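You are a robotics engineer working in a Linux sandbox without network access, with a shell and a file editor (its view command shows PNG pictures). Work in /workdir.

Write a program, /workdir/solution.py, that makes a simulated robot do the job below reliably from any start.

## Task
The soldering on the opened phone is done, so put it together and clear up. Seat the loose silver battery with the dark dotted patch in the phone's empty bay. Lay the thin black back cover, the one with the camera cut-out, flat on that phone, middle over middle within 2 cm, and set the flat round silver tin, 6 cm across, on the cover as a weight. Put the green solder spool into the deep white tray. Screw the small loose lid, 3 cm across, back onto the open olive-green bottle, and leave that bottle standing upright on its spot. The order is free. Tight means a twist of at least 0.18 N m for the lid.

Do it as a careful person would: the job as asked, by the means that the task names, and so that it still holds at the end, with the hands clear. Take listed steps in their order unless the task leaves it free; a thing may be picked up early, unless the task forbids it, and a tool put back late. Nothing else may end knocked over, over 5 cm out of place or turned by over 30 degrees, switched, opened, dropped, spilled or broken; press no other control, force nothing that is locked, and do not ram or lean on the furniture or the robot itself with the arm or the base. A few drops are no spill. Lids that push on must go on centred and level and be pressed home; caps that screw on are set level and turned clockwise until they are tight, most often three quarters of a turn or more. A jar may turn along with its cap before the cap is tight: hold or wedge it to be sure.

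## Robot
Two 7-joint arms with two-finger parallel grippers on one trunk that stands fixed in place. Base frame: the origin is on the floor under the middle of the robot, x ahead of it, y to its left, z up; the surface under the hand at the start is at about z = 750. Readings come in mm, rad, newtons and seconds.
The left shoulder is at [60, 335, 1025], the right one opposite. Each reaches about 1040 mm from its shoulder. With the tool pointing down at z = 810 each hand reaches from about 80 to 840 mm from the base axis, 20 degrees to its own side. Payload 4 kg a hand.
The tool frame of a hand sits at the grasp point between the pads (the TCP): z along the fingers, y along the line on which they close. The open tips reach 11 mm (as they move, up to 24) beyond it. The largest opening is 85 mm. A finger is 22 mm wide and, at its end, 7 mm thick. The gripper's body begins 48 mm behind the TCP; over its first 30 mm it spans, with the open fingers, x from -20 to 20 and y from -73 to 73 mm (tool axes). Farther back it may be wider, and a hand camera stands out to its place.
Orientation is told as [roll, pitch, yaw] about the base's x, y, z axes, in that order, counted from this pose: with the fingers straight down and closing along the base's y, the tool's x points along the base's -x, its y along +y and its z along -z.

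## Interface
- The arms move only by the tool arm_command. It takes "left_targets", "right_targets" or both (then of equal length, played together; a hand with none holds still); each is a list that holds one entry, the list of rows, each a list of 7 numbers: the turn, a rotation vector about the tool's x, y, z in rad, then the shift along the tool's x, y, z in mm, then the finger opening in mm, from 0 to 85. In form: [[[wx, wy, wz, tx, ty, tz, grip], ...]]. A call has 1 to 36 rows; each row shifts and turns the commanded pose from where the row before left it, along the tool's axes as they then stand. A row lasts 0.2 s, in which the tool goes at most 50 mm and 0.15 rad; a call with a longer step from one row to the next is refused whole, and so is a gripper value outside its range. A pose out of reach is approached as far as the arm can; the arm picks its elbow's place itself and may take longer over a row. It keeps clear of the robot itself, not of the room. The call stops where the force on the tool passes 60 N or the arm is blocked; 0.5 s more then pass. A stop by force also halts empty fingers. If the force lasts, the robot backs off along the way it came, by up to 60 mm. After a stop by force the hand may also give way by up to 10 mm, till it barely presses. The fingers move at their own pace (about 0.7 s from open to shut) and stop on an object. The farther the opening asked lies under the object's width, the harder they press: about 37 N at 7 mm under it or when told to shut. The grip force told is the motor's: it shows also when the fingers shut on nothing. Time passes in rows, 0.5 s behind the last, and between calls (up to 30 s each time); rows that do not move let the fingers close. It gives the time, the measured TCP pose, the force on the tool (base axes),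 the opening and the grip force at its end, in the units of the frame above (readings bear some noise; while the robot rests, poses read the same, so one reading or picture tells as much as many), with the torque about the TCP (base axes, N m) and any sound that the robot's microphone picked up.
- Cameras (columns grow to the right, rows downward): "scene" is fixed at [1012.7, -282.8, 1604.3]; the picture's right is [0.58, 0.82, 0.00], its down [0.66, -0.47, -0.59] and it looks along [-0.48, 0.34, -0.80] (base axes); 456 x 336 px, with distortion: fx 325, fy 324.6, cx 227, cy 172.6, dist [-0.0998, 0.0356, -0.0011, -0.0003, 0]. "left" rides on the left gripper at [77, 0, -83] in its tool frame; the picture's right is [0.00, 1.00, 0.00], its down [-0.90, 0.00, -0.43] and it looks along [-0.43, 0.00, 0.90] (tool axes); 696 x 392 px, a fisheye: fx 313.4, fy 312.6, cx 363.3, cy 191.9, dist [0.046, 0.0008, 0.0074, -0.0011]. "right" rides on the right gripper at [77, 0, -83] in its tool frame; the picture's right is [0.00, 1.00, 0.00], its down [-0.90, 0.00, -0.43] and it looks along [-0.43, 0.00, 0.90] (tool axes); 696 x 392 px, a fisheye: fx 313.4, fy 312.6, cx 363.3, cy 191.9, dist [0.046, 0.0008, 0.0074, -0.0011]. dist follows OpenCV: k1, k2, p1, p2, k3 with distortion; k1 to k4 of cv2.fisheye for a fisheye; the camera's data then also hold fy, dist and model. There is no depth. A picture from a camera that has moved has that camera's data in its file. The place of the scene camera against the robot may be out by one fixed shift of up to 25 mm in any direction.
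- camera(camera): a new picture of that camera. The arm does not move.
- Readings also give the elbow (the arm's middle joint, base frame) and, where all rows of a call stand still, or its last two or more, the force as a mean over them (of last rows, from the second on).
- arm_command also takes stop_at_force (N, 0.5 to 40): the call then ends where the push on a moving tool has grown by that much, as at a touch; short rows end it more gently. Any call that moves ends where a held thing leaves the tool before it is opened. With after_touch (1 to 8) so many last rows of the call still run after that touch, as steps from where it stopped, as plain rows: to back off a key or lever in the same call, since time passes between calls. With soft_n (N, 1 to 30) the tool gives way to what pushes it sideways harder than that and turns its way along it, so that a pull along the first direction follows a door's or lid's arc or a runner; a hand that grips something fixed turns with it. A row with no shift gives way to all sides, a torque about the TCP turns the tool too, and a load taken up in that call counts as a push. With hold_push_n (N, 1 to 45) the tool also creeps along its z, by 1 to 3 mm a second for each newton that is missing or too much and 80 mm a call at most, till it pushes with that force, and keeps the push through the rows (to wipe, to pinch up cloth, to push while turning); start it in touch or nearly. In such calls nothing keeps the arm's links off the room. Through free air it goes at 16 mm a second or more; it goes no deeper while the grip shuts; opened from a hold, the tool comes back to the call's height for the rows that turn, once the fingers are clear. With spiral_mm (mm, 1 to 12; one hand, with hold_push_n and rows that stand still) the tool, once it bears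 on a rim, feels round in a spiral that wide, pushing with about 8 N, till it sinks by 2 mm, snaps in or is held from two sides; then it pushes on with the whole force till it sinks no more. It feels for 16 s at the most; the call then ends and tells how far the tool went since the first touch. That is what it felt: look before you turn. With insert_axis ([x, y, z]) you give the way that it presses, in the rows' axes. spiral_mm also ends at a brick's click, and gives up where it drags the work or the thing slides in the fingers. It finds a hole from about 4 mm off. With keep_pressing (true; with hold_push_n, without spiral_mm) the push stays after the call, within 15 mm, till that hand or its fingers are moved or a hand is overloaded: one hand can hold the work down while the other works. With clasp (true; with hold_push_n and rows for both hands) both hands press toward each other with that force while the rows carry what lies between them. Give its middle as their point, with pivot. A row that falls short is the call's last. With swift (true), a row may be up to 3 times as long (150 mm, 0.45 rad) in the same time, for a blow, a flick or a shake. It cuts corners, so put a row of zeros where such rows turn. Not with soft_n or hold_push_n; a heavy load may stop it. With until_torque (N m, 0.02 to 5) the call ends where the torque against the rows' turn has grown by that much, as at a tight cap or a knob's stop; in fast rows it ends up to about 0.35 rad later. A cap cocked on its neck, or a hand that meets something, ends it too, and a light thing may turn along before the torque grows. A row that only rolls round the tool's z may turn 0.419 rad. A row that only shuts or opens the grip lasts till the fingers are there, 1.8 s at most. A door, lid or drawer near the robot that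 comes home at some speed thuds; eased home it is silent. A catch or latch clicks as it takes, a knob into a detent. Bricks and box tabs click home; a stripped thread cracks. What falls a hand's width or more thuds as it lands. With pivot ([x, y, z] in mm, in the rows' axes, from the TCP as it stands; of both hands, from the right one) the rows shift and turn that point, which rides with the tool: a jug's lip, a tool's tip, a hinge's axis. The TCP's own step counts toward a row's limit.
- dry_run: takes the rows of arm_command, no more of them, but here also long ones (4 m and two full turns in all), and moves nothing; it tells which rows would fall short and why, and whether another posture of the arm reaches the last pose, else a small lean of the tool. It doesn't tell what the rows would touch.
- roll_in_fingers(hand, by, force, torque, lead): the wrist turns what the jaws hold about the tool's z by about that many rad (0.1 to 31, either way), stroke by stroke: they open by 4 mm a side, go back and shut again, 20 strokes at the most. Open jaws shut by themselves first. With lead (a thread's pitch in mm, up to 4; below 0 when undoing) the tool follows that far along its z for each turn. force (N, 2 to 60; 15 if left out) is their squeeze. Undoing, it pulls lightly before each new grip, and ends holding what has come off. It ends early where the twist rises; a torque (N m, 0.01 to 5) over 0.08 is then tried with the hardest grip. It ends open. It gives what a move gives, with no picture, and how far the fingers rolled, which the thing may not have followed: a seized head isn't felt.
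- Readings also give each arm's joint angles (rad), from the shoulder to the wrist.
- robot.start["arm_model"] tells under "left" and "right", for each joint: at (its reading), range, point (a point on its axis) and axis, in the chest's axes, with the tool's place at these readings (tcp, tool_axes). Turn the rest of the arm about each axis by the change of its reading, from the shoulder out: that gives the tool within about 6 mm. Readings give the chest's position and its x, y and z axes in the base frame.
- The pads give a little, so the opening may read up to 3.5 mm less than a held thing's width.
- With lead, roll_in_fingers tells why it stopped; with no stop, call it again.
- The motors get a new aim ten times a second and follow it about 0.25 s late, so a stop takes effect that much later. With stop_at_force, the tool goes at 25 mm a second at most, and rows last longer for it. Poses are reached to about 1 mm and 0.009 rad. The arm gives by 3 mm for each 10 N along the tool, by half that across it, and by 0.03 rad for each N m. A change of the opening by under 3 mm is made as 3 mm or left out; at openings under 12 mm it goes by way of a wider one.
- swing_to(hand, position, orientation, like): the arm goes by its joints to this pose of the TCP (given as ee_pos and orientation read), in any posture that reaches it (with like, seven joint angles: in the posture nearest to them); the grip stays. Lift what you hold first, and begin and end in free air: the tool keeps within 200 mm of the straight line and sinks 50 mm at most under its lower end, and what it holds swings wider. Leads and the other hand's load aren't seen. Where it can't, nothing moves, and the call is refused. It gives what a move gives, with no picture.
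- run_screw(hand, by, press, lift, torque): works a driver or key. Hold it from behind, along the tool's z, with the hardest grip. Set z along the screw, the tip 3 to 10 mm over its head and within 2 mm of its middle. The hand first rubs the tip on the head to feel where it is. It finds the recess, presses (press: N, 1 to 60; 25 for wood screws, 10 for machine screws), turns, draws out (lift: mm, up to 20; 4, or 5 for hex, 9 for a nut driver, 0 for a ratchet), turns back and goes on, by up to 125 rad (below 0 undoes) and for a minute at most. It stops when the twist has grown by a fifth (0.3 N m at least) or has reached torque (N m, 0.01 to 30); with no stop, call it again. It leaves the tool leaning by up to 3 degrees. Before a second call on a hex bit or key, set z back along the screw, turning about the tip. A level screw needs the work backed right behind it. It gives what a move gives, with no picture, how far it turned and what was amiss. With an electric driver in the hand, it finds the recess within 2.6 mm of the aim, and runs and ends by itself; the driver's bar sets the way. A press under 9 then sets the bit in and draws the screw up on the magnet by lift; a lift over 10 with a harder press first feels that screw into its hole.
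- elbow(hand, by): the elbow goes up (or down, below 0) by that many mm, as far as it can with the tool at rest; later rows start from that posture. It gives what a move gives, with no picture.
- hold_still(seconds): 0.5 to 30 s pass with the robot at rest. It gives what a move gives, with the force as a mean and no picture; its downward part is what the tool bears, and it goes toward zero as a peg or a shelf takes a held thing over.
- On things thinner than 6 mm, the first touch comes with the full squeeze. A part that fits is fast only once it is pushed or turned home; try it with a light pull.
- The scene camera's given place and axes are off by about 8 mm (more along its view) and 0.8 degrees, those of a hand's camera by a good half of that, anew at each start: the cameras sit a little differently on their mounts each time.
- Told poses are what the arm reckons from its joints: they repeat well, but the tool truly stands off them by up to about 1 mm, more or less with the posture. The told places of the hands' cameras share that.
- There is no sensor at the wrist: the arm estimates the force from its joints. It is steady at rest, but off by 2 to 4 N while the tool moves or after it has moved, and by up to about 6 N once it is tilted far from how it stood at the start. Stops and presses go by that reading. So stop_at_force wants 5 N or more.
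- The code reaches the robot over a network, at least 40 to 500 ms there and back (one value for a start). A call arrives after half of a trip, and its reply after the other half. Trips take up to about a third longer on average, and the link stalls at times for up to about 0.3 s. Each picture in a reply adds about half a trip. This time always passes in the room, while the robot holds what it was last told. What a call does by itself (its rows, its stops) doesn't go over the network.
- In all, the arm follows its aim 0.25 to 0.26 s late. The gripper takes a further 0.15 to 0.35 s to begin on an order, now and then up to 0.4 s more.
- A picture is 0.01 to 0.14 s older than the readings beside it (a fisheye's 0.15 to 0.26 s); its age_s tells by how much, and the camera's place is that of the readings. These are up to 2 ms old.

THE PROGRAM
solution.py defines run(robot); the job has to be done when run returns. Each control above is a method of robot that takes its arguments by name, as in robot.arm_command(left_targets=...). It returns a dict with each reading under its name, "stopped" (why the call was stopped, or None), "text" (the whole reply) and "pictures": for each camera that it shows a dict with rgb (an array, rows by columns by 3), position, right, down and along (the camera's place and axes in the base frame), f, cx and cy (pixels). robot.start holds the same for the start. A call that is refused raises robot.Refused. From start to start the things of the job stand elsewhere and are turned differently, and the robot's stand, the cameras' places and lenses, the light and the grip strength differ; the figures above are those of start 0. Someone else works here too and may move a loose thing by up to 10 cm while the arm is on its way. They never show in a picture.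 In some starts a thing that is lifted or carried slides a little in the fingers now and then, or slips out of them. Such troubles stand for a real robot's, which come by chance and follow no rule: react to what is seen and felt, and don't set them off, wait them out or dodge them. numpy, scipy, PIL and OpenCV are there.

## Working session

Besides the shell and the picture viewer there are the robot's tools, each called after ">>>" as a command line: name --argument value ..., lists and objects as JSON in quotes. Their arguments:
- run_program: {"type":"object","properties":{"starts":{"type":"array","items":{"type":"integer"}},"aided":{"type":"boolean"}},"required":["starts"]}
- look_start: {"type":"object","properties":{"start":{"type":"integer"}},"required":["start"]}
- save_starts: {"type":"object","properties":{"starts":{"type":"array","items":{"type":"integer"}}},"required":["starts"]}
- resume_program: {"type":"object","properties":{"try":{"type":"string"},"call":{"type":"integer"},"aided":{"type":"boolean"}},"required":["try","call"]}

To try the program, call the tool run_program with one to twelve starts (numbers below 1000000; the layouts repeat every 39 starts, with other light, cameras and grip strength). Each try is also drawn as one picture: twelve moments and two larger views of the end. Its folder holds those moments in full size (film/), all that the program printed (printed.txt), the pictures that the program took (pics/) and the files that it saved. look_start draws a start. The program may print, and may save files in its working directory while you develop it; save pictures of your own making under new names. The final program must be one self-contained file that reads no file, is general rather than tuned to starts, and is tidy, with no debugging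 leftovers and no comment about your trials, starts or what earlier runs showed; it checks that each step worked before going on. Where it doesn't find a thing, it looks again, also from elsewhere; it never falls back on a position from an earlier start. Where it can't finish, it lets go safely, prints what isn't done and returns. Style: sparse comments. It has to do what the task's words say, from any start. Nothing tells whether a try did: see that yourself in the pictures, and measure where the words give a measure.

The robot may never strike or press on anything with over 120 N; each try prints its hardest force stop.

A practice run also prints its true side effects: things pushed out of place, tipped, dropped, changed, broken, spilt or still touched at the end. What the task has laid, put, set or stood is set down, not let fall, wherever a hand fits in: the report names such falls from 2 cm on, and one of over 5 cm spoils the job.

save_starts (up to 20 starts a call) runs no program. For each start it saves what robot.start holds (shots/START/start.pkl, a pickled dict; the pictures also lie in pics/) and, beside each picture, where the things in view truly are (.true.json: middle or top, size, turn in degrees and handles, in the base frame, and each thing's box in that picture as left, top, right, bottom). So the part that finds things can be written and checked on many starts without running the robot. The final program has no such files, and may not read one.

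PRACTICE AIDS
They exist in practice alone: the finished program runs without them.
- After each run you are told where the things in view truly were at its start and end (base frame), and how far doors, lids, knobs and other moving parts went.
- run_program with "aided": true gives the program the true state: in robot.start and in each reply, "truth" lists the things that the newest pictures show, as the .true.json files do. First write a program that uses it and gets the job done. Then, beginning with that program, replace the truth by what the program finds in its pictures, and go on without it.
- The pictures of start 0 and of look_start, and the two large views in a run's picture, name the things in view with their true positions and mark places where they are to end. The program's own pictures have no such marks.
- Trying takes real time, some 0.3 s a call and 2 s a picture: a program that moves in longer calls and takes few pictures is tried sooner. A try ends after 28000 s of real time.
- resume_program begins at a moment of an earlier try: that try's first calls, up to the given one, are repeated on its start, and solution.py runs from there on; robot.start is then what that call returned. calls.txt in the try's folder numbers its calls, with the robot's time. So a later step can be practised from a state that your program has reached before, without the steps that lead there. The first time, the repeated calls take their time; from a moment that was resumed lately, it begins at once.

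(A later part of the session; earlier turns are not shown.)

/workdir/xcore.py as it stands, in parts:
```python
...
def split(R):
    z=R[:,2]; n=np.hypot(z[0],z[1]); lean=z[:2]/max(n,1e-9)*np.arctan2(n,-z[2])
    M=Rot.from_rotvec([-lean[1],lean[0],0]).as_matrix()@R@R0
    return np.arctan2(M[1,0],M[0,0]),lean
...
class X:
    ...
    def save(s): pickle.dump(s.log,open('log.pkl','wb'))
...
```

>>> run_program --starts '[183,184,185,186,187,188,189,190,191,192]'

```text
start 183: the program ran to its end; ended at 482 s after 258 calls; force stops 0; side effects: none; picture: runs/072_start183/film.png
truly, at the start (base frame, mm): phone battery middle [633.0, 170.0, 754.0], turned -14.0 degrees; phone battery bay top [474.0, -105.0, 755.0], turned -90.0 degrees; back cover middle [600.0, 3.0, 765.0], turned -85.0 degrees; opened phone middle [474.0, -87.0, 756.0], turned -90.0 degrees; alcohol pad tin middle [934.0, 200.0, 757.0], turned 109.0 degrees; solder spool middle [522.0, 155.0, 765.0], turned 85.0 degrees; white tray top [834.0, -180.0, 753.0], turned 177.0 degrees; flux bottle middle [831.0, -38.0, 791.0], turned 8.0 degrees; lamp head middle [521.0, -330.0, 1115.0], turned to -0.0 degrees (shut 0.0, open 50.0); secondary mouse button middle [505.0, 259.0, 771.0], turned to -0.0 degrees (shut 0.0, open 2.0); mouse wheel middle [504.0, 276.0, 777.0], turned to -0.0 degrees (shut 0.0, open 360.0); gooseneck lamp middle [561.0, -381.0, 947.0], turned -90.0 degrees; precision screwdriver middle [509.0, -233.0, 762.0], turned 15.0 degrees; mouse pad middle [556.0, 215.0, 751.0], turned -90.0 degrees; primary mouse button middle [506.0, 293.0, 771.0], turned to -0.0 degrees (shut 0.0, open 2.0); tweezers middle [520.0, -228.0, 755.0], turned -130.0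 degrees
truly, at the end (base frame, mm): phone battery bay top [474.0, -105.0, 755.0], turned -90.0 degrees; back cover middle [474.0, -86.0, 762.0], turned -90.0 degrees; opened phone middle [474.0, -86.0, 756.0], turned -90.0 degrees; alcohol pad tin middle [473.0, -85.0, 770.0], turned 73.0 degrees; solder spool middle [833.0, -180.0, 767.0], turned 111.0 degrees; white tray top [834.0, -180.0, 753.0], turned 177.0 degrees; flux bottle middle [834.0, -37.0, 791.0], turned 14.0 degrees; lid middle [834.0, -37.0, 831.0], turned 145.0 degrees; desolder wick reel middle [693.0, 0.0, 766.0], turned -80.0 degrees; board holder middle [665.0, 24.0, 764.0], turned -90.0 degrees; rosin pot middle [679.0, -82.0, 758.0], turned -90.0 degrees; sim card middle [668.0, -54.0, 753.0], turned -98.0 degrees; cap of the black glue tube middle [686.0, -159.0, 770.0], turned 26.0 degrees; cleaning sponge middle [850.0, 150.0, 761.0]; white tray middle [834.0, -180.0, 766.0], turned 177.0 degrees; lid middle [1050.0, 50.0, 860.0], turned -90.0 degrees
truly, parts that move: lamp head turns from 0 (shut) to 50 (open) degrees: -0 at the start, -0 to -0 on the way, -0 at the end; secondary mouse button turns from 0 (shut) to 2 (open) degrees: -0 at the start, -0 to -0 on the way, -0 at the end; mouse wheel turns from 0 (shut) to 360 (open) degrees: -0 at the start, -0 to -0 on the way, -0 at the end; primary mouse button turns from 0 (shut) to 2 (open) degrees: -0 at the start, -0 to -0 on the way, -0 at the end; holder jaw slides from 0 (shut) to 35 (open) mm: -0 at the start, -0 to -0 on the way, -0 at the end; heating plate switch slides from 0 (shut) to 8 (open) mm: -0 at the start, -0 to -0 on the way, -0 at the end; heat dial turns from 0 (shut) to 180 (open) degrees: 0 at the start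, 0 to 0 on the way, 0 at the end; tweezers leg turns from 0 (shut) to 4 (open) degrees: -0 at the start, -0 to -0 on the way, -0 at the end
seat_battery: the left arm did not get there (stopped in row 11 (left hand): the held thing left the tool; the commanded pose is now the measured one)
All done.

start 184: the program ran to its end; ended at 542 s after 271 calls; force stops 0; side effects: none; picture: runs/072_start184/film.png
truly, at the start (base frame, mm): phone battery middle [600.0, 218.0, 754.0], turned 93.0 degrees; phone battery bay top [424.0, -55.0, 755.0], turned -90.0 degrees; back cover middle [550.0, 53.0, 765.0], turned -85.0 degrees; opened phone middle [424.0, -37.0, 756.0], turned -90.0 degrees; alcohol pad tin middle [699.0, 284.0, 757.0], turned 9.0 degrees; solder spool middle [496.0, 245.0, 765.0], turned -85.0 degrees; white tray top [729.0, -183.0, 753.0], turned -90.0 degrees; flux bottle middle [768.0, 27.0, 791.0], turned 152.0 degrees; lamp head middle [471.0, -280.0, 1115.0], turned to -0.0 degrees (shut 0.0, open 50.0); secondary mouse button middle [455.0, 309.0, 771.0], turned to -0.0 degrees (shut 0.0, open 2.0); gooseneck lamp middle [511.0, -331.0, 947.0], turned -90.0 degrees; mouse pad middle [506.0, 265.0, 751.0], turned -90.0 degrees; primary mouse button middle [456.0, 343.0, 771.0], turned to -0.0 degrees (shut 0.0, open 2.0); computer mouse middle [426.0, 326.0, 771.0], turned -91.0 degrees; job sheet middle [514.0, 340.0, 752.0], its own corners [[455.0, 405.0, 750.0], [435.0, 302.0, 752.0], [572.0, 274.0, 752.0], [593.0, 377.0, 752.0]], 100% lying open; precision screwdriver middle [459.0, -183.0, 762.0], turned 15.0 degrees
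truly, at the end (base frame, mm): phone battery middle [425.0, -55.0, 757.0], turned -90.0 degrees; phone battery bay top [424.0, -56.0, 755.0], turned -90.0 degrees; back cover middle [420.0, -38.0, 762.0], turned -90.0 degrees; opened phone middle [424.0, -37.0, 756.0], turned -90.0 degrees; alcohol pad tin middle [423.0, -37.0, 769.0], turned -33.0 degrees; solder spool middle [726.0, -182.0, 767.0], turned -155.0 degrees; white tray top [729.0, -183.0, 753.0], turned -90.0 degrees; flux bottle middle [770.0, 26.0, 791.0], turned 153.0 degrees; lid middle [770.0, 26.0, 831.0], turned 109.0 degrees; desolder wick reel middle [643.0, 50.0, 766.0], turned -80.0 degrees; board holder middle [615.0, 74.0, 764.0], turned -90.0 degrees; rosin pot middle [629.0, -32.0, 758.0], turned -90.0 degrees; cleaning sponge middle [800.0, 200.0, 761.0]; cap of the black glue tube middle [636.0, -109.0, 770.0], turned 26.0 degrees; phone case middle [511.0, 56.0, 758.0], turned -85.0 degrees; sim card holder middle [498.0, 65.0, 755.0], turned -85.0 degrees
truly, parts that move: lamp head turns from 0 (shut) to 50 (open) degrees: -0 at the start, -0 to -0 on the way, -0 at the end; secondary mouse button turns from 0 (shut) to 2 (open) degrees: -0 at the start, -0 to -0 on the way, -0 at the end; primary mouse button turns from 0 (shut) to 2 (open) degrees: -0 at the start, -0 to -0 on the way, -0 at the end; mouse wheel turns from 0 (shut) to 360 (open) degrees: -0 at the start, -0 to -0 on the way, -0 at the end; holder jaw slides from 0 (shut) to 35 (open) mm: -0 at the start, -0 to -0 on the way, -0 at the end; heating plate switch slides from 0 (shut) to 8 (open) mm: -0 at the start, -0 to -0 on the way, -0 at the end; heat dial turns from 0 (shut) to 180 (open) degrees: 0 at the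 start, 0 to 0 on the way, 0 at the end; fan rotor turns from 0 (shut) to 360 (open) degrees: 0 at the start, 0 to 0 on the way, 0 at the end
seat_battery: the left arm did not get there (stopped in row 28 (left hand): the held thing left the tool; the commanded pose is now the measured one)
lay_cover: the left arm did not get there (stopped in row 8 (left hand): the held thing left the tool; the commanded pose is now the measured one)
All done.

start 185: the program ran to its end; ended at 471 s after 230 calls; force stops 0; side effects: none; picture: runs/072_start185/film.png
truly, at the start (base frame, mm): phone battery middle [550.0, 180.0, 754.0], turned -90.0 degrees; phone battery bay top [374.0, -105.0, 755.0], turned -90.0 degrees; back cover middle [500.0, 3.0, 765.0], turned -85.0 degrees; opened phone middle [374.0, -87.0, 756.0], turned -90.0 degrees; alcohol pad tin middle [710.0, -72.0, 757.0], turned -99.0 degrees; solder spool middle [463.0, 143.0, 765.0], turned 2.0 degrees; white tray top [696.0, -236.0, 753.0], turned 85.0 degrees; flux bottle middle [800.0, -27.0, 791.0], turned -53.0 degrees; lamp head middle [421.0, -330.0, 1115.0], turned to -0.0 degrees (shut 0.0, open 50.0); gooseneck lamp middle [461.0, -381.0, 947.0], turned -90.0 degrees; fan rotor middle [493.0, -308.0, 782.0], turned to 0.0 degrees (shut 0.0, open 360.0); lamp switch middle [484.0, -381.0, 800.0], slid to -0.0 (shut 0.0, open 6.0); small cooling fan middle [501.0, -307.0, 770.0], turned -91.0 degrees; cap of the white glue tube middle [552.0, -278.0, 767.0], turned -150.0 degrees; crumpled tissue middle [504.0, -172.0, 763.0]; white glue tube middle [553.0, -218.0, 763.0], turned -150.0 degrees
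truly, at the end (base frame, mm): phone battery bay top [374.0, -106.0, 755.0], turned -90.0 degrees; back cover middle [371.0, -86.0, 762.0], turned -89.0 degrees; opened phone middle [374.0, -87.0, 756.0], turned -90.0 degrees; alcohol pad tin middle [371.0, -87.0, 770.0], turned -101.0 degrees; solder spool middle [694.0, -236.0, 767.0], turned 46.0 degrees; white tray top [696.0, -236.0, 753.0], turned 85.0 degrees; flux bottle middle [801.0, -30.0, 791.0], turned -52.0 degrees; lid middle [801.0, -30.0, 831.0], turned 130.0 degrees; lid middle [950.0, 50.0, 860.0], turned -90.0 degrees; desolder wick reel middle [592.0, 0.0, 766.0], turned -80.0 degrees; cleaning sponge middle [750.0, 150.0, 761.0]; alcohol bottle middle [950.0, 50.0, 806.0], turned -90.0 degrees; board holder middle [565.0, 24.0, 764.0], turned -90.0 degrees; rosin pot middle [579.0, -82.0, 758.0], turned -90.0 degrees; sim card middle [568.0, -54.0, 753.0], turned -98.0 degrees; small plastic cup middle [950.0, -50.0, 770.0], turned -90.0 degrees
truly, parts that move: lamp head turns from 0 (shut) to 50 (open) degrees: -0 at the start, -0 to -0 on the way, -0 at the end; fan rotor turns from 0 (shut) to 360 (open) degrees: 0 at the start, 0 to 0 on the way, 0 at the end; lamp switch slides from 0 (shut) to 6 (open) mm: -0 at the start, -0 to -0 on the way, -0 at the end; secondary mouse button turns from 0 (shut) to 2 (open) degrees: -0 at the start, -0 to -0 on the way, -0 at the end; mouse wheel turns from 0 (shut) to 360 (open) degrees: -0 at the start, -0 to -0 on the way, -0 at the end; primary mouse button turns from 0 (shut) to 2 (open) degrees: -0 at the start, -0 to -0 on the way, -0 at the end; heating plate switch slides from 0 (shut) to 8 (open) mm: -0 at the start, -0 to -0 on the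 way, -0 at the end; holder jaw slides from 0 (shut) to 35 (open) mm: -0 at the start, -0 to -0 on the way, -0 at the end
All done.

start 186: the program ran to its end; ended at 367 s after 191 calls; force stops 0; side effects: none; picture: runs/072_start186/film.png
truly, at the start (base frame, mm): phone battery middle [624.0, 252.0, 754.0], turned 88.0 degrees; phone battery bay top [424.0, -5.0, 755.0], turned -90.0 degrees; back cover middle [550.0, 103.0, 765.0], turned -85.0 degrees; opened phone middle [424.0, 13.0, 756.0], turned -90.0 degrees; alcohol pad tin middle [870.0, 278.0, 757.0], turned -102.0 degrees; solder spool middle [489.0, 289.0, 765.0], turned -120.0 degrees; white tray top [763.0, -54.0, 753.0], turned -86.0 degrees; flux bottle middle [733.0, 266.0, 791.0], turned -58.0 degrees; lamp head middle [471.0, -230.0, 1115.0], turned to -0.0 degrees (shut 0.0, open 50.0); opening pick middle [501.0, -54.0, 753.0], turned -123.0 degrees; tweezers middle [470.0, -128.0, 755.0], turned -130.0 degrees; precision screwdriver middle [459.0, -133.0, 762.0], turned 15.0 degrees; tweezers leg middle [478.0, -125.0, 755.0], turned to -0.0 degrees (shut 0.0, open 4.0); silicone repair mat middle [507.0, -27.0, 753.0], turned -90.0 degrees; primary mouse button middle [456.0, 393.0, 771.0], turned to -0.0 degrees (shut 0.0, open 2.0); secondary mouse button middle [455.0, 359.0, 771.0], turned to -0.0 degrees (shut 0.0, open 2.0)
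truly, at the end (base frame, mm): phone battery bay top [423.0, -6.0, 755.0], turned -90.0 degrees; back cover middle [423.0, 13.0, 762.0], turned -89.0 degrees; opened phone middle [423.0, 13.0, 756.0], turned -90.0 degrees; alcohol pad tin middle [424.0, 12.0, 770.0], turned -140.0 degrees; solder spool middle [761.0, -52.0, 767.0], turned 167.0 degrees; white tray top [763.0, -54.0, 753.0], turned -86.0 degrees; flux bottle middle [732.0, 270.0, 791.0], turned -63.0 degrees; lid middle [732.0, 270.0, 831.0], turned -178.0 degrees; heating plate switch middle [645.0, 520.0, 773.0], slid to -0.0 (shut 0.0, open 8.0); toothbrush middle [805.0, 390.0, 758.0], turned -86.0 degrees; job sheet middle [514.0, 390.0, 752.0], its own corners [[455.0, 455.0, 750.0], [435.0, 352.0, 752.0], [572.0, 324.0, 752.0], [593.0, 427.0, 752.0]], 100% lying open; mouse pad middle [506.0, 315.0, 751.0], turned -90.0 degrees; cleaning sponge middle [800.0, 250.0, 761.0]; mouse wheel middle [454.0, 376.0, 777.0], turned to -0.0 degrees (shut 0.0, open 360.0); secondary mouse button middle [455.0, 359.0, 771.0], turned to -0.0 degrees (shut 0.0, open 2.0); primary mouse button middle [456.0, 393.0, 771.0], turned to -0.0 degrees (shut 0.0, open 2.0)
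truly, parts that move: lamp head turns from 0 (shut) to 50 (open) degrees: -0 at the start, -0 to -0 on the way, -0 at the end; tweezers leg turns from 0 (shut) to 4 (open) degrees: -0 at the start, -0 to -0 on the way, -0 at the end; primary mouse button turns from 0 (shut) to 2 (open) degrees: -0 at the start, -0 to -0 on the way, -0 at the end; secondary mouse button turns from 0 (shut) to 2 (open) degrees: -0 at the start, -0 to -0 on the way, -0 at the end; heating plate switch slides from 0 (shut) to 8 (open) mm: -0 at the start, -0 to -0 on the way, -0 at the end; mouse wheel turns from 0 (shut) to 360 (open) degrees: -0 at the start, -0 to -0 on the way, -0 at the end; holder jaw slides from 0 (shut) to 35 (open) mm: -0 at the start, -0 to -0 on the way, -0 at the end; heat dial turns from 0 (shut) to 180 (open) degrees: 0 at the start, 0 to 0 on the way, 0 at the end
All done.

start 187: the program ran to its end; ended at 406 s after 219 calls; force stops 0; side effects: none; picture: runs/072_start187/film.png
truly, at the start (base frame, mm): phone battery middle [572.0, 162.0, 754.0], turned 99.0 degrees; phone battery bay top [374.0, -105.0, 755.0], turned -90.0 degrees; back cover middle [500.0, 3.0, 765.0], turned -85.0 degrees; opened phone middle [374.0, -87.0, 756.0], turned -90.0 degrees; alcohol pad tin middle [824.0, 31.0, 757.0], turned 138.0 degrees; solder spool middle [435.0, 179.0, 765.0], turned 146.0 degrees; white tray top [738.0, -219.0, 753.0], turned -98.0 degrees; flux bottle middle [688.0, 178.0, 791.0], turned -121.0 degrees; lamp head middle [421.0, -330.0, 1115.0], turned to -0.0 degrees (shut 0.0, open 50.0); gooseneck lamp middle [461.0, -381.0, 947.0], turned -90.0 degrees; fan rotor middle [493.0, -308.0, 782.0], turned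 to 0.0 degrees (shut 0.0, open 360.0); crumpled tissue middle [504.0, -172.0, 763.0]; white glue tube middle [553.0, -218.0, 763.0], turned -150.0 degrees; cap of the white glue tube middle [552.0, -278.0, 767.0], turned -150.0 degrees; cap of the black glue tube middle [586.0, -159.0, 770.0], turned 26.0 degrees; small cooling fan middle [501.0, -307.0, 770.0], turned -91.0 degrees
truly, at the end (base frame, mm): phone battery bay top [374.0, -105.0, 755.0], turned -90.0 degrees; back cover middle [373.0, -84.0, 762.0], turned -89.0 degrees; opened phone middle [374.0, -87.0, 756.0], turned -90.0 degrees; alcohol pad tin middle [373.0, -85.0, 770.0], turned 113.0 degrees; solder spool middle [741.0, -218.0, 767.0], turned -171.0 degrees; white tray top [738.0, -219.0, 753.0], turned -98.0 degrees; flux bottle middle [688.0, 178.0, 791.0], turned -125.0 degrees; lid middle [688.0, 178.0, 831.0], turned 126.0 degrees; toothbrush middle [755.0, 290.0, 758.0], turned -86.0 degrees; heating plate switch middle [595.0, 420.0, 773.0], slid to -0.0 (shut 0.0, open 8.0); job sheet middle [464.0, 290.0, 752.0], its own corners [[405.0, 355.0, 750.0], [385.0, 252.0, 752.0], [522.0, 224.0, 752.0], [543.0, 327.0, 752.0]], 100% lying open; cleaning sponge middle [750.0, 150.0, 761.0]; mouse pad middle [456.0, 215.0, 751.0], turned -90.0 degrees; heat dial middle [588.0, 470.0, 777.0], turned to 0.0 degrees (shut 0.0, open 180.0); secondary mouse button middle [405.0, 259.0, 771.0], turned to -0.0 degrees (shut 0.0, open 2.0); primary mouse button middle [406.0, 293.0, 771.0], turned to -0.0 degrees (shut 0.0, open 2.0)
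truly, parts that move: lamp head turns from 0 (shut) to 50 (open) degrees: -0 at the start, -0 to -0 on the way, -0 at the end; fan rotor turns from 0 (shut) to 360 (open) degrees: 0 at the start, 0 to 0 on the way, 0 at the end; mouse wheel turns from 0 (shut) to 360 (open) degrees: -0 at the start, -0 to -0 on the way, -0 at the end; secondary mouse button turns from 0 (shut) to 2 (open) degrees: -0 at the start, -0 to -0 on the way, -0 at the end; primary mouse button turns from 0 (shut) to 2 (open) degrees: -0 at the start, -0 to -0 on the way, -0 at the end; heating plate switch slides from 0 (shut) to 8 (open) mm: -0 at the start, -0 to -0 on the way, -0 at the end; holder jaw slides from 0 (shut) to 35 (open) mm: -0 at the start, -0 to -0 on the way, -0 at the end; heat dial turns from 0 (shut) to 180 (open) degrees: 0 at the start, 0 to 0 on the way, 0 at the end
seat_battery: the left arm did not get there (stopped in row 16 (left hand): the held thing left the tool; the commanded pose is now the measured one)
All done.

start 188: the program ran to its end; ended at 478 s after 253 calls; force stops 0; side effects: none; picture: runs/072_start188/film.png
truly, at the start (base frame, mm): phone battery middle [600.0, 230.0, 754.0], turned -90.0 degrees; phone battery bay top [424.0, -55.0, 755.0], turned -90.0 degrees; back cover middle [550.0, 53.0, 765.0], turned -85.0 degrees; opened phone middle [424.0, -37.0, 756.0], turned -90.0 degrees; alcohol pad tin middle [892.0, 199.0, 757.0], turned -66.0 degrees; solder spool middle [526.0, 205.0, 765.0], turned -89.0 degrees; white tray top [729.0, -183.0, 753.0], turned -90.0 degrees; flux bottle middle [776.0, 27.0, 791.0], turned 30.0 degrees; lamp head middle [471.0, -280.0, 1115.0], turned to -0.0 degrees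 (shut 0.0, open 50.0); secondary mouse button middle [455.0, 309.0, 771.0], turned to -0.0 degrees (shut 0.0, open 2.0); gooseneck lamp middle [511.0, -331.0, 947.0], turned -90.0 degrees; primary mouse button middle [456.0, 343.0, 771.0], turned to -0.0 degrees (shut 0.0, open 2.0); computer mouse middle [426.0, 326.0, 771.0], turned -91.0 degrees; mouse pad middle [506.0, 265.0, 751.0], turned -90.0 degrees; job sheet middle [514.0, 340.0, 752.0], its own corners [[455.0, 405.0, 750.0], [435.0, 302.0, 752.0], [572.0, 274.0, 752.0], [593.0, 377.0, 752.0]], 100% lying open; precision screwdriver middle [459.0, -183.0, 762.0], turned 15.0 degrees
truly, at the end (base frame, mm): phone battery bay top [423.0, -54.0, 755.0], turned -90.0 degrees; back cover middle [423.0, -35.0, 762.0], turned -89.0 degrees; opened phone middle [423.0, -35.0, 756.0], turned -90.0 degrees; alcohol pad tin middle [424.0, -39.0, 770.0], turned -102.0 degrees; solder spool middle [723.0, -183.0, 767.0], turned -63.0 degrees; white tray top [729.0, -183.0, 753.0], turned -90.0 degrees; flux bottle middle [778.0, 25.0, 791.0], turned 21.0 degrees; lid middle [778.0, 25.0, 831.0], turned 102.0 degrees; desolder wick reel middle [643.0, 50.0, 766.0], turned -80.0 degrees; board holder middle [615.0, 74.0, 764.0], turned -90.0 degrees; rosin pot middle [629.0, -32.0, 758.0], turned -90.0 degrees; cleaning sponge middle [800.0, 200.0, 761.0]; cap of the black glue tube middle [636.0, -109.0, 770.0], turned 26.0 degrees; phone case middle [511.0, 56.0, 758.0], turned -85.0 degrees; sim card holder middle [498.0, 65.0, 755.0], turned -85.0 degrees; lid middle [1000.0, 100.0, 860.0], turned -90.0 degrees
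truly, parts that move: lamp head turns from 0 (shut) to 50 (open) degrees: -0 at the start, -0 to -0 on the way, -0 at the end; secondary mouse button turns from 0 (shut) to 2 (open) degrees: -0 at the start, -0 to -0 on the way, -0 at the end; primary mouse button turns from 0 (shut) to 2 (open) degrees: -0 at the start, -0 to -0 on the way, -0 at the end; mouse wheel turns from 0 (shut) to 360 (open) degrees: -0 at the start, -0 to -0 on the way, -0 at the end; holder jaw slides from 0 (shut) to 35 (open) mm: -0 at the start, -0 to -0 on the way, -0 at the end; heating plate switch slides from 0 (shut) to 8 (open) mm: -0 at the start, -0 to -0 on the way, -0 at the end; heat dial turns from 0 (shut) to 180 (open) degrees: 0 at the start, 0 to 0 on the way, 0 at the end; fan rotor turns from 0 (shut) to 360 (open) degrees: 0 at the start, 0 to 0 on the way, 0 at the end
lay_cover: the left arm did not get there (stopped in row 3 (left hand): the held thing left the tool; the commanded pose is now the measured one)
All done.

start 189: the program ran to its end; ended at 476 s after 241 calls; force stops 0; side effects: none; picture: runs/072_start189/film.png
truly, at the start (base frame, mm): phone battery middle [600.0, 180.0, 754.0], turned -90.0 degrees; phone battery bay top [424.0, -105.0, 755.0], turned -90.0 degrees; back cover middle [550.0, 4.0, 765.0], turned -85.0 degrees; opened phone middle [424.0, -86.0, 756.0], turned -90.0 degrees; alcohol pad tin middle [732.0, 127.0, 757.0], turned 10.0 degrees; solder spool middle [482.0, 151.0, 765.0], turned -23.0 degrees; white tray top [745.0, -193.0, 753.0], turned -92.0 degrees; flux bottle middle [716.0, 44.0, 791.0], turned 4.0 degrees; lamp head middle [471.0, -330.0, 1115.0], turned to -0.0 degrees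 (shut 0.0, open 50.0); secondary mouse button middle [455.0, 259.0, 771.0], turned to -0.0 degrees (shut 0.0, open 2.0); computer mouse middle [425.0, 277.0, 771.0], turned -91.0 degrees; primary mouse button middle [456.0, 293.0, 771.0], turned to -0.0 degrees (shut 0.0, open 2.0); gooseneck lamp middle [511.0, -380.0, 947.0], turned -90.0 degrees; opening pick middle [501.0, -154.0, 753.0], turned -123.0 degrees; precision screwdriver middle [459.0, -233.0, 762.0], turned 15.0 degrees; tweezers middle [470.0, -227.0, 755.0], turned -130.0 degrees
truly, at the end (base frame, mm): back cover middle [424.0, -88.0, 762.0], turned -90.0 degrees; opened phone middle [424.0, -88.0, 756.0], turned -90.0 degrees; alcohol pad tin middle [425.0, -87.0, 770.0], turned 8.0 degrees; solder spool middle [745.0, -192.0, 767.0], turned 4.0 degrees; white tray top [745.0, -193.0, 753.0], turned -92.0 degrees; flux bottle middle [718.0, 44.0, 791.0], turned 6.0 degrees; lid middle [718.0, 44.0, 831.0], turned 135.0 degrees; desolder wick reel middle [642.0, 0.0, 766.0], turned -80.0 degrees; board holder middle [615.0, 24.0, 764.0], turned -90.0 degrees; holder jaw middle [615.0, -16.0, 767.0], slid to -0.0 (shut 0.0, open 35.0); sim card middle [619.0, -54.0, 753.0], turned -98.0 degrees; rosin pot middle [629.0, -82.0, 758.0], turned -90.0 degrees; cleaning sponge middle [800.0, 150.0, 761.0]; phone case middle [511.0, 6.0, 758.0], turned -84.0 degrees; sim card holder middle [498.0, 15.0, 755.0], turned -84.0 degrees; cap of the black glue tube middle [636.0, -159.0, 770.0], turned 26.0 degrees
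truly, parts that move: lamp head turns from 0 (shut) to 50 (open) degrees: -0 at the start, -0 to -0 on the way, -0 at the end; secondary mouse button turns from 0 (shut) to 2 (open) degrees: -0 at the start, -0 to -0 on the way, -0 at the end; primary mouse button turns from 0 (shut) to 2 (open) degrees: -0 at the start, -0 to -0 on the way, -0 at the end; heating plate switch slides from 0 (shut) to 8 (open) mm: -0 at the start, -0 to -0 on the way, -0 at the end; mouse wheel turns from 0 (shut) to 360 (open) degrees: -0 at the start, -0 to -0 on the way, -0 at the end; holder jaw slides from 0 (shut) to 35 (open) mm: -0 at the start, -0 to -0 on the way, -0 at the end; heat dial turns from 0 (shut) to 180 (open) degrees: 0 at the start, 0 to 0 on the way, 0 at the end; tweezers leg turns from 0 (shut) to 4 (open) degrees: -0 at the start, -0 to -0 on the way, -0 at the end
All done.

start 190: the program ran to its end; ended at 428 s after 230 calls; force stops 0; side effects: none; picture: runs/072_start190/film.png
truly, at the start (base frame, mm): phone battery middle [545.0, 208.0, 754.0], turned 106.0 degrees; phone battery bay top [424.0, -55.0, 755.0], turned -90.0 degrees; back cover middle [550.0, 54.0, 765.0], turned -85.0 degrees; opened phone middle [424.0, -36.0, 756.0], turned -90.0 degrees; alcohol pad tin middle [838.0, 85.0, 757.0], turned 60.0 degrees; solder spool middle [391.0, 218.0, 765.0], turned -156.0 degrees; white tray top [791.0, -126.0, 753.0], turned 67.0 degrees; flux bottle middle [709.0, 116.0, 791.0], turned -98.0 degrees; lamp head middle [471.0, -280.0, 1115.0], turned to -0.0 degrees (shut 0.0, open 50.0); gooseneck lamp middle [511.0, -330.0, 947.0], turned -90.0 degrees; precision screwdriver middle [459.0, -183.0, 762.0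], turned 15.0 degrees; tweezers middle [470.0, -177.0, 755.0], turned -130.0 degrees; tweezers leg middle [478.0, -175.0, 755.0], turned to -0.0 degrees (shut 0.0, open 4.0); opening pick middle [501.0, -104.0, 753.0], turned -123.0 degrees; crumpled tissue middle [554.0, -122.0, 763.0]; silicone repair mat middle [507.0, -77.0, 753.0], turned -90.0 degrees
truly, at the end (base frame, mm): phone battery bay top [424.0, -55.0, 755.0], turned -90.0 degrees; back cover middle [424.0, -36.0, 762.0], turned -90.0 degrees; opened phone middle [424.0, -36.0, 756.0], turned -90.0 degrees; alcohol pad tin middle [425.0, -37.0, 770.0], turned 33.0 degrees; solder spool middle [792.0, -127.0, 767.0], turned -39.0 degrees; white tray top [791.0, -126.0, 753.0], turned 67.0 degrees; flux bottle middle [711.0, 116.0, 791.0], turned -103.0 degrees; lid middle [711.0, 116.0, 831.0], turned 111.0 degrees; desolder wick reel middle [642.0, 50.0, 766.0], turned -80.0 degrees; board holder middle [615.0, 74.0, 764.0], turned -90.0 degrees; sim card middle [619.0, -4.0, 753.0], turned -98.0 degrees; cleaning sponge middle [800.0, 200.0, 761.0]; rosin pot middle [629.0, -32.0, 758.0], turned -90.0 degrees; phone case middle [511.0, 56.0, 758.0], turned -85.0 degrees; sim card holder middle [498.0, 65.0, 755.0], turned -85.0 degrees; mouse pad middle [505.0, 265.0, 751.0], turned -90.0 degrees
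truly, parts that move: lamp head turns from 0 (shut) to 50 (open) degrees: -0 at the start, -0 to -0 on the way, -0 at the end; tweezers leg turns from 0 (shut) to 4 (open) degrees: -0 at the start, -0 to -0 on the way, -0 at the end; secondary mouse button turns from 0 (shut) to 2 (open) degrees: -0 at the start, -0 to -0 on the way, -0 at the end; mouse wheel turns from 0 (shut) to 360 (open) degrees: -0 at the start, -0 to -0 on the way, -0 at the end; primary mouse button turns from 0 (shut) to 2 (open) degrees: -0 at the start, -0 to -0 on the way, -0 at the end; holder jaw slides from 0 (shut) to 35 (open) mm: -0 at the start, -0 to -0 on the way, -0 at the end; heating plate switch slides from 0 (shut) to 8 (open) mm: -0 at the start, -0 to -0 on the way, -0 at the end; heat dial turns from 0 (shut) to 180 (open) degrees: 0 at the start, 0 to 0 on the way, 0 at the end
All done.

start 191: the program ran to its end; ended at 431 s after 219 calls; force stops 0; side effects: none; picture: runs/072_start191/film.png
truly, at the start (base frame, mm): phone battery middle [600.0, 280.0, 754.0], turned -90.0 degrees; phone battery bay top [424.0, -5.0, 755.0], turned -90.0 degrees; back cover middle [550.0, 103.0, 765.0], turned -85.0 degrees; opened phone middle [424.0, 13.0, 756.0], turned -90.0 degrees; alcohol pad tin middle [865.0, 346.0, 757.0], turned -95.0 degrees; solder spool middle [521.0, 237.0, 765.0], turned -97.0 degrees; white tray top [788.0, -65.0, 753.0], turned 70.0 degrees; flux bottle middle [712.0, 191.0, 791.0], turned -104.0 degrees; lamp head middle [471.0, -230.0, 1115.0], turned to -0.0 degrees (shut 0.0, open 50.0); gooseneck lamp middle [511.0, -281.0, 947.0], turned -90.0 degrees; crumpled tissue middle [554.0, -72.0, 763.0]; fan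 rotor middle [543.0, -208.0, 782.0], turned to 0.0 degrees (shut 0.0, open 360.0); white glue tube middle [603.0, -118.0, 763.0], turned -150.0 degrees; small cooling fan middle [551.0, -207.0, 770.0], turned -91.0 degrees; tweezers leg middle [478.0, -125.0, 755.0], turned to -0.0 degrees (shut 0.0, open 4.0); tweezers middle [470.0, -128.0, 755.0], turned -130.0 degrees
truly, at the end (base frame, mm): phone battery bay top [423.0, -5.0, 755.0], turned -90.0 degrees; back cover middle [423.0, 14.0, 762.0], turned -89.0 degrees; opened phone middle [423.0, 14.0, 756.0], turned -90.0 degrees; alcohol pad tin middle [424.0, 12.0, 770.0], turned -137.0 degrees; solder spool middle [786.0, -68.0, 767.0], turned -44.0 degrees; white tray top [788.0, -65.0, 753.0], turned 70.0 degrees; flux bottle middle [711.0, 191.0, 791.0], turned -100.0 degrees; lid middle [711.0, 191.0, 831.0], turned 37.0 degrees; mouse pad middle [506.0, 315.0, 751.0], turned -90.0 degrees; board holder middle [615.0, 124.0, 764.0], turned -90.0 degrees; cleaning sponge middle [800.0, 250.0, 761.0]; desolder wick reel middle [643.0, 100.0, 766.0], turned -80.0 degrees; job sheet middle [514.0, 390.0, 752.0], its own corners [[456.0, 455.0, 750.0], [435.0, 352.0, 752.0], [572.0, 324.0, 752.0], [593.0, 427.0, 752.0]], 100% lying open; secondary mouse button middle [455.0, 359.0, 771.0], turned to -0.0 degrees (shut 0.0, open 2.0); toothbrush middle [805.0, 390.0, 758.0], turned -86.0 degrees; primary mouse button middle [456.0, 393.0, 771.0], turned to -0.0 degrees (shut 0.0, open 2.0)
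truly, parts that move: lamp head turns from 0 (shut) to 50 (open) degrees: -0 at the start, -0 to -0 on the way, -0 at the end; fan rotor turns from 0 (shut) to 360 (open) degrees: 0 at the start, 0 to 0 on the way, 0 at the end; tweezers leg turns from 0 (shut) to 4 (open) degrees: -0 at the start, -0 to -0 on the way, -0 at the end; mouse wheel turns from 0 (shut) to 360 (open) degrees: -0 at the start, -0 to -0 on the way, -0 at the end; secondary mouse button turns from 0 (shut) to 2 (open) degrees: -0 at the start, -0 to -0 on the way, -0 at the end; primary mouse button turns from 0 (shut) to 2 (open) degrees: -0 at the start, -0 to -0 on the way, -0 at the end; holder jaw slides from 0 (shut) to 35 (open) mm: -0 at the start, -0 to -0 on the way, -0 at the end; heat dial turns from 0 (shut) to 180 (open) degrees: 0 at the start, 0 to 0 on the way, 0 at the end
seat_battery: the left arm did not get there (stopped in row 3 (left hand): the held thing left the tool; the commanded pose is now the measured one)
All done.

start 192: the program ran to its end; ended at 727 s after 334 calls; force stops 0; side effects: none; picture: runs/072_start192/film.png
truly, at the start (base frame, mm): phone battery middle [616.0, 221.0, 754.0], turned -71.0 degrees; phone battery bay top [424.0, -55.0, 755.0], turned -90.0 degrees; back cover middle [550.0, 53.0, 765.0], turned -85.0 degrees; opened phone middle [424.0, -37.0, 756.0], turned -90.0 degrees; alcohol pad tin middle [747.0, 10.0, 757.0], turned -119.0 degrees; solder spool middle [493.0, 230.0, 765.0], turned -110.0 degrees; white tray top [729.0, -183.0, 753.0], turned -90.0 degrees; flux bottle middle [932.0, 42.0, 791.0], turned 2.0 degrees; lamp head middle [471.0, -280.0, 1115.0], turned to -0.0 degrees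 (shut 0.0, open 50.0); gooseneck lamp middle [511.0, -331.0, 947.0], turned -90.0 degrees; lid middle [410.0, 100.0, 758.0], turned -90.0 degrees; secondary mouse button middle [455.0, 309.0, 771.0], turned to -0.0 degrees (shut 0.0, open 2.0); computer mouse middle [426.0, 326.0, 771.0], turned -91.0 degrees; mouse pad middle [506.0, 265.0, 751.0], turned -90.0 degrees; primary mouse button middle [456.0, 343.0, 771.0], turned to -0.0 degrees (shut 0.0, open 2.0); precision screwdriver middle [459.0, -183.0, 762.0], turned 15.0 degrees
truly, at the end (base frame, mm): back cover middle [423.0, -38.0, 762.0], turned -90.0 degrees; opened phone middle [423.0, -38.0, 756.0], turned -90.0 degrees; solder spool middle [724.0, -184.0, 767.0], turned -107.0 degrees; white tray top [729.0, -183.0, 753.0], turned -90.0 degrees; flux bottle middle [933.0, 41.0, 791.0], turned -41.0 degrees; lid middle [933.0, 41.0, 831.0], turned 9.0 degrees; lid middle [1000.0, 100.0, 860.0], turned -90.0 degrees; alcohol bottle middle [1000.0, 100.0, 806.0], turned -90.0 degrees; small plastic cup middle [1000.0, 0.0, 770.0], turned -90.0 degrees; cleaning sponge middle [800.0, 200.0, 761.0]; needle cap middle [1011.0, 247.0, 798.0], turned -90.0 degrees; big plastic cup middle [1000.0, -100.0, 785.0], turned -90.0 degrees; needle bottle middle [1000.0, 230.0, 774.0], turned -90.0 degrees; desolder wick reel middle [643.0, 50.0, 766.0], turned -80.0 degrees; eject pin middle [900.0, -181.0, 753.0], turned -90.0 degrees; lamp head middle [468.0, -281.0, 1115.0], turned to -0.0 degrees (shut 0.0, open 50.0)
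truly, parts that move: lamp head turns from 0 (shut) to 50 (open) degrees: -0 at the start, -0 to -0 on the way, -0 at the end; secondary mouse button turns from 0 (shut) to 2 (open) degrees: -0 at the start, -0 to -0 on the way, -0 at the end; primary mouse button turns from 0 (shut) to 2 (open) degrees: -0 at the start, -0 to -0 on the way, -0 at the end; mouse wheel turns from 0 (shut) to 360 (open) degrees: -0 at the start, -0 to -0 on the way, -0 at the end; holder jaw slides from 0 (shut) to 35 (open) mm: -0 at the start, -0 to -0 on the way, -0 at the end; heating plate switch slides from 0 (shut) to 8 (open) mm: -0 at the start, -0 to -0 on the way, -0 at the end; heat dial turns from 0 (shut) to 180 (open) degrees: 0 at the start, 0 to 0 on the way, 0 at the end; fan rotor turns from 0 (shut) to 360 (open) degrees: 0 at the start, 0 to 0 on the way, 0 at the end
stow_spool: the left arm did not get there (stopped in row 5 (left hand): the held thing left the tool; the commanded pose is now the measured one)
close_bottle: the left arm did not get there (stopped in row 11 (left hand): the held thing left the tool; the commanded pose is now the measured one)
close_bottle: the left arm did not get there (stopped in row 8 (left hand): the held thing left the tool; the commanded pose is now the measured one)
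return_bottle: the left arm did not get there (stopped in row 10 (left hand): the held thing left the tool; the commanded pose is now the measured one)
All done.
```

View /workdir/runs/072_start192/film.png

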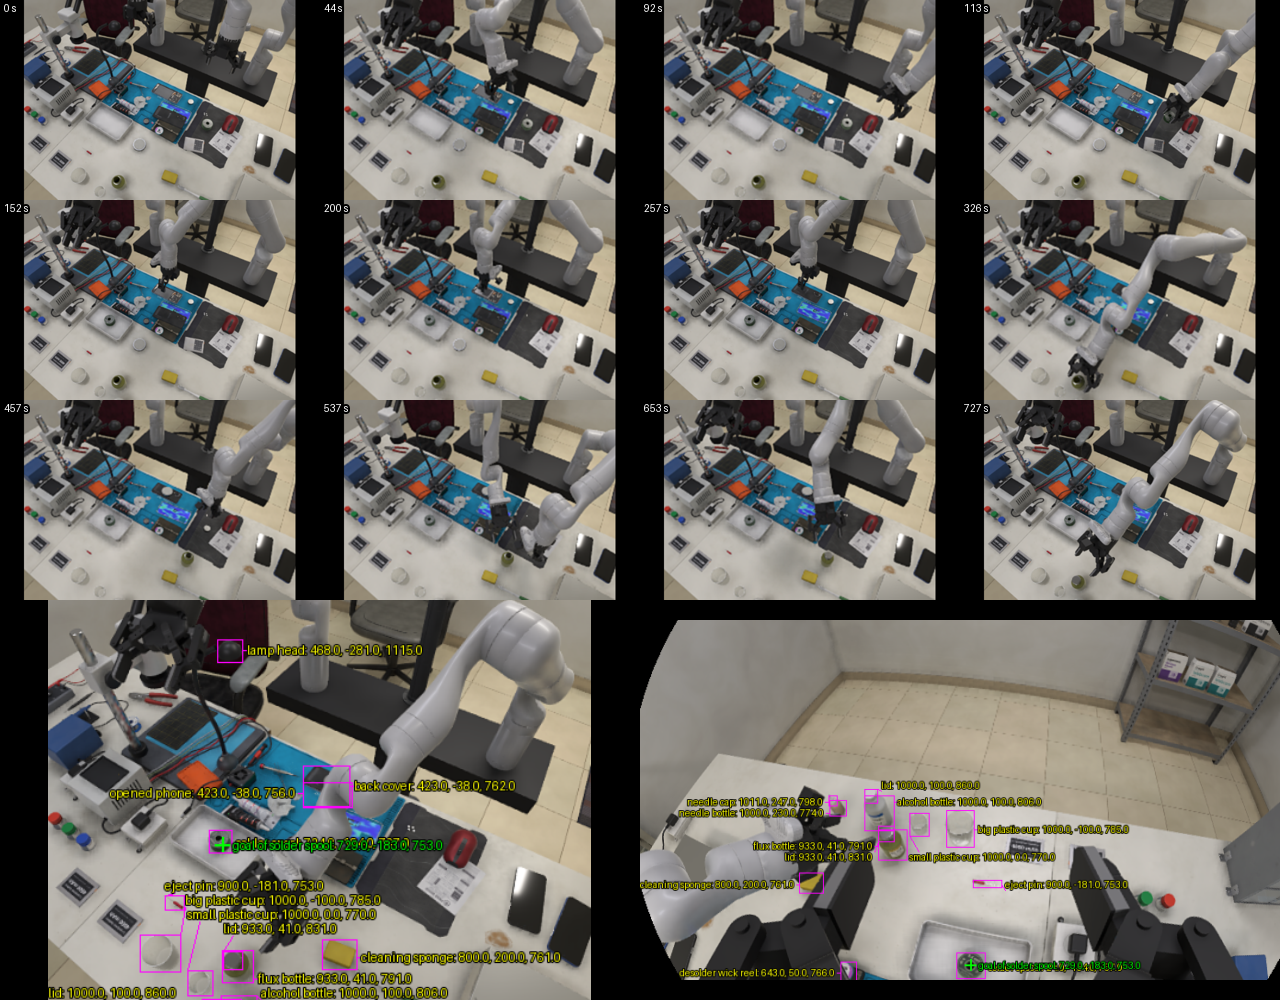

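View /workdir/runs/072_start184/film.png

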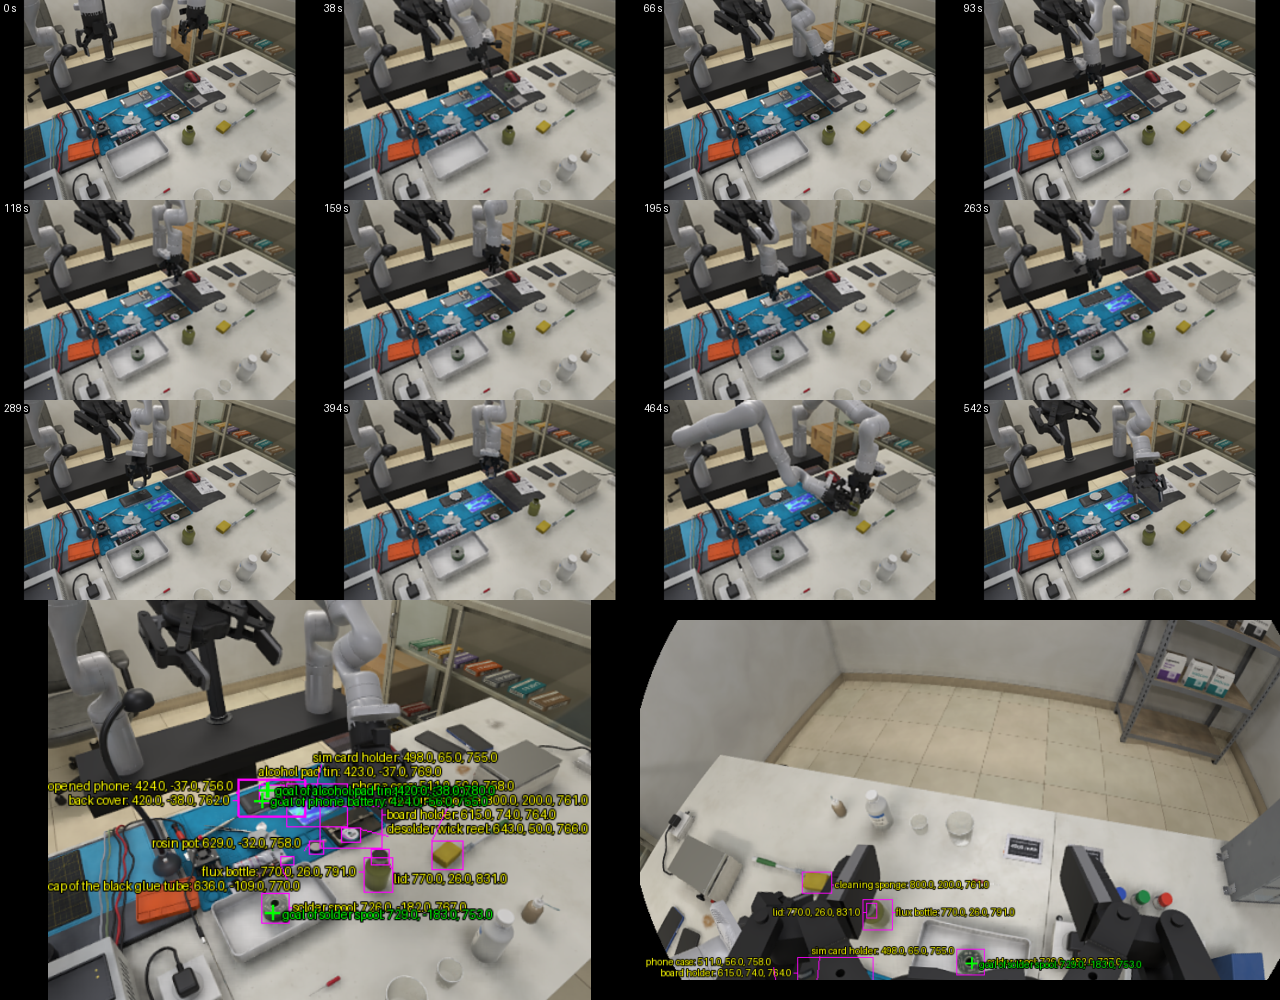

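```bash
cd /workdir && ls runs/072_start192 && for s in 183 184 185 186 187 188 189 190 191 192; do echo "== $s"; grep -n "roll_in_fingers" runs/072_start$s/calls.txt | tail -2 | cut -c1-330; done; grep -n "left the tool" runs/072_start192/calls.txt | cut -c1-200
```

```text
calls.txt
film
film.png
pics
printed.txt
solution.py
== 183
231:231 420.8 s roll_in_fingers
233:233 436.8 s roll_in_fingers
== 184
244:244 479.4 s roll_in_fingers
246:246 495.4 s roll_in_fingers
== 185
203:203 406.2 s roll_in_fingers
205:205 422.8 s roll_in_fingers
== 186
182:182 339.4 s roll_in_fingers
184:184 354.8 s roll_in_fingers
== 187
210:210 378.1 s roll_in_fingers
212:212 393.4 s roll_in_fingers
== 188
226:226 419.3 s roll_in_fingers
228:228 435.6 s roll_in_fingers
== 189
214:214 416.1 s roll_in_fingers
216:216 432.4 s roll_in_fingers
== 190
203:203 373.6 s roll_in_fingers
205:205 389.6 s roll_in_fingers
== 191
210:210 402.2 s roll_in_fingers
212:212 417.6 s roll_in_fingers
== 192
285:285 617.9 s roll_in_fingers
287:287 634.3 s roll_in_fingers
```

```bash
cd /workdir && ls runs/072_start192/film && sed -n 225,334p runs/072_start192/calls.txt | awk '{printf "%s:%s:%s  ", $1,$2,$4}' ; echo; ls runs/072_start192/pics | grep scene | grep png | tr '\n' ' '
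```

```text
00_0s.png
01_44s.png
02_92s.png
03_113s.png
04_152s.png
05_200s.png
06_257s.png
07_326s.png
08_457s.png
09_537s.png
10_653s.png
11_727s.png
225:459.1:arm_command  226:460.8:arm_command  227:463.5:arm_command  228:465.1:arm_command  229:465.7:camera  230:469.1:arm_command  231:470.6:arm_command  232:471.2:camera  233:474.4:arm_command  234:475.9:arm_command  235:476.5:camera  236:478.2:arm_command  237:480.4:arm_command  238:482.2:arm_command  239:482.7:camera  240:484.5:arm_command  241:488.6:arm_command  242:489.9:arm_command  243:491.7:arm_command  244:493.6:arm_command  245:495.8:arm_command  246:497.1:arm_command  247:499.1:arm_command  248:499.6:camera  249:501.0:arm_command  250:505.1:arm_command  251:506.7:arm_command  252:508.5:arm_command  253:510.4:arm_command  254:510.9:camera  255:512.9:arm_command  256:513.5:camera  257:515.1:arm_command  258:519.1:arm_command  259:520.3:arm_command  260:522.5:arm_command  261:524.3:arm_command  262:526.3:arm_command  263:527.6:arm_command  264:530.8:arm_command  265:535.1:swing_to  266:537.0:arm_command  267:539.5:arm_command  268:540.1:camera  269:542.3:arm_command  270:542.9:camera  271:545.1:arm_command  272:545.6:camera  273:547.9:arm_command  274:549.9:arm_command  275:550.4:camera  276:555.5:arm_command  277:557.0:arm_command  278:559.7:arm_command  279:561.7:arm_command  280:578.9:arm_command  281:586.7:roll_in_fingers  282:590.3:arm_command  283:598.7:roll_in_fingers  284:602.4:arm_command  285:617.9:roll_in_fingers  286:621.7:arm_command  287:634.3:roll_in_fingers  288:635.9:arm_command  289:637.7:arm_command  290:640.1:arm_command  291:641.9:arm_command  292:645.0:arm_command  293:649.2:swing_to  294:652.8:arm_command  295:654.6:arm_command  296:655.1:camera  297:655.9:camera  298:658.2:arm_command  299:658.8:camera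  300:661.2:arm_command  301:661.7:camera  302:664.2:arm_command  303:666.0:arm_command  304:667.9:arm_command  305:671.1:arm_command  306:673.1:arm_command  307:675.4:arm_command  308:677.0:arm_command  309:678.2:arm_command  310:680.3:arm_command  311:681.9:arm_command  312:682.5:camera  313:686.0:arm_command  314:687.8:arm_command  315:688.4:camera  316:691.9:arm_command  317:693.7:arm_command  318:694.2:camera  319:695.0:camera  320:698.0:arm_command  321:698.5:camera  322:701.0:arm_command  323:701.5:camera  324:703.8:arm_command  325:706.2:arm_command  326:707.8:arm_command  327:713.0:arm_command  328:714.2:arm_command  329:718.3:arm_command  330:720.2:arm_command  331:722.4:arm_command  332:724.0:arm_command  333:724.6:camera  334:726.3:arm_command  
000_scene.png 030_scene.png 053_scene.png 064_scene.png 069_scene.png 086_scene.png 098_scene.png 101_scene.png 124_scene.png 135_scene.png 145_scene.png 156_scene.png 160_scene.png 176_scene.png 
```

```bash
cd /workdir && python - <<'E'
from PIL import Image, ImageDraw
import glob
fs=['runs/072_start192/pics/%s_scene.png'%n for n in ('000','030','135','156','160','176')]+['runs/072_start192/film/'+n for n in ('08_457s.png','09_537s.png','10_653s.png')]
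ims=[]
for f in fs:
    im=Image.open(f).convert('RGB'); print(f,im.size)
    im=im.resize((456,336)).crop((60,0,330,220)).resize((540,440),Image.LANCZOS)
    ImageDraw.Draw(im).text((4,4),f.split('/')[-1],fill=(255,255,0))
    ims.append(im)
W=Image.new('RGB',(540*3,440*3))
for i,im in enumerate(ims): W.paste(im,((i%3)*540,(i//3)*440))
W.save('v/l192.png')
E
```

```text
runs/072_start192/pics/000_scene.png (456, 336)
runs/072_start192/pics/030_scene.png (456, 336)
runs/072_start192/pics/135_scene.png (456, 336)
runs/072_start192/pics/156_scene.png (456, 336)
runs/072_start192/pics/160_scene.png (456, 336)
runs/072_start192/pics/176_scene.png (456, 336)
runs/072_start192/film/08_457s.png (640, 400)
runs/072_start192/film/09_537s.png (640, 400)
runs/072_start192/film/10_653s.png (640, 400)
```

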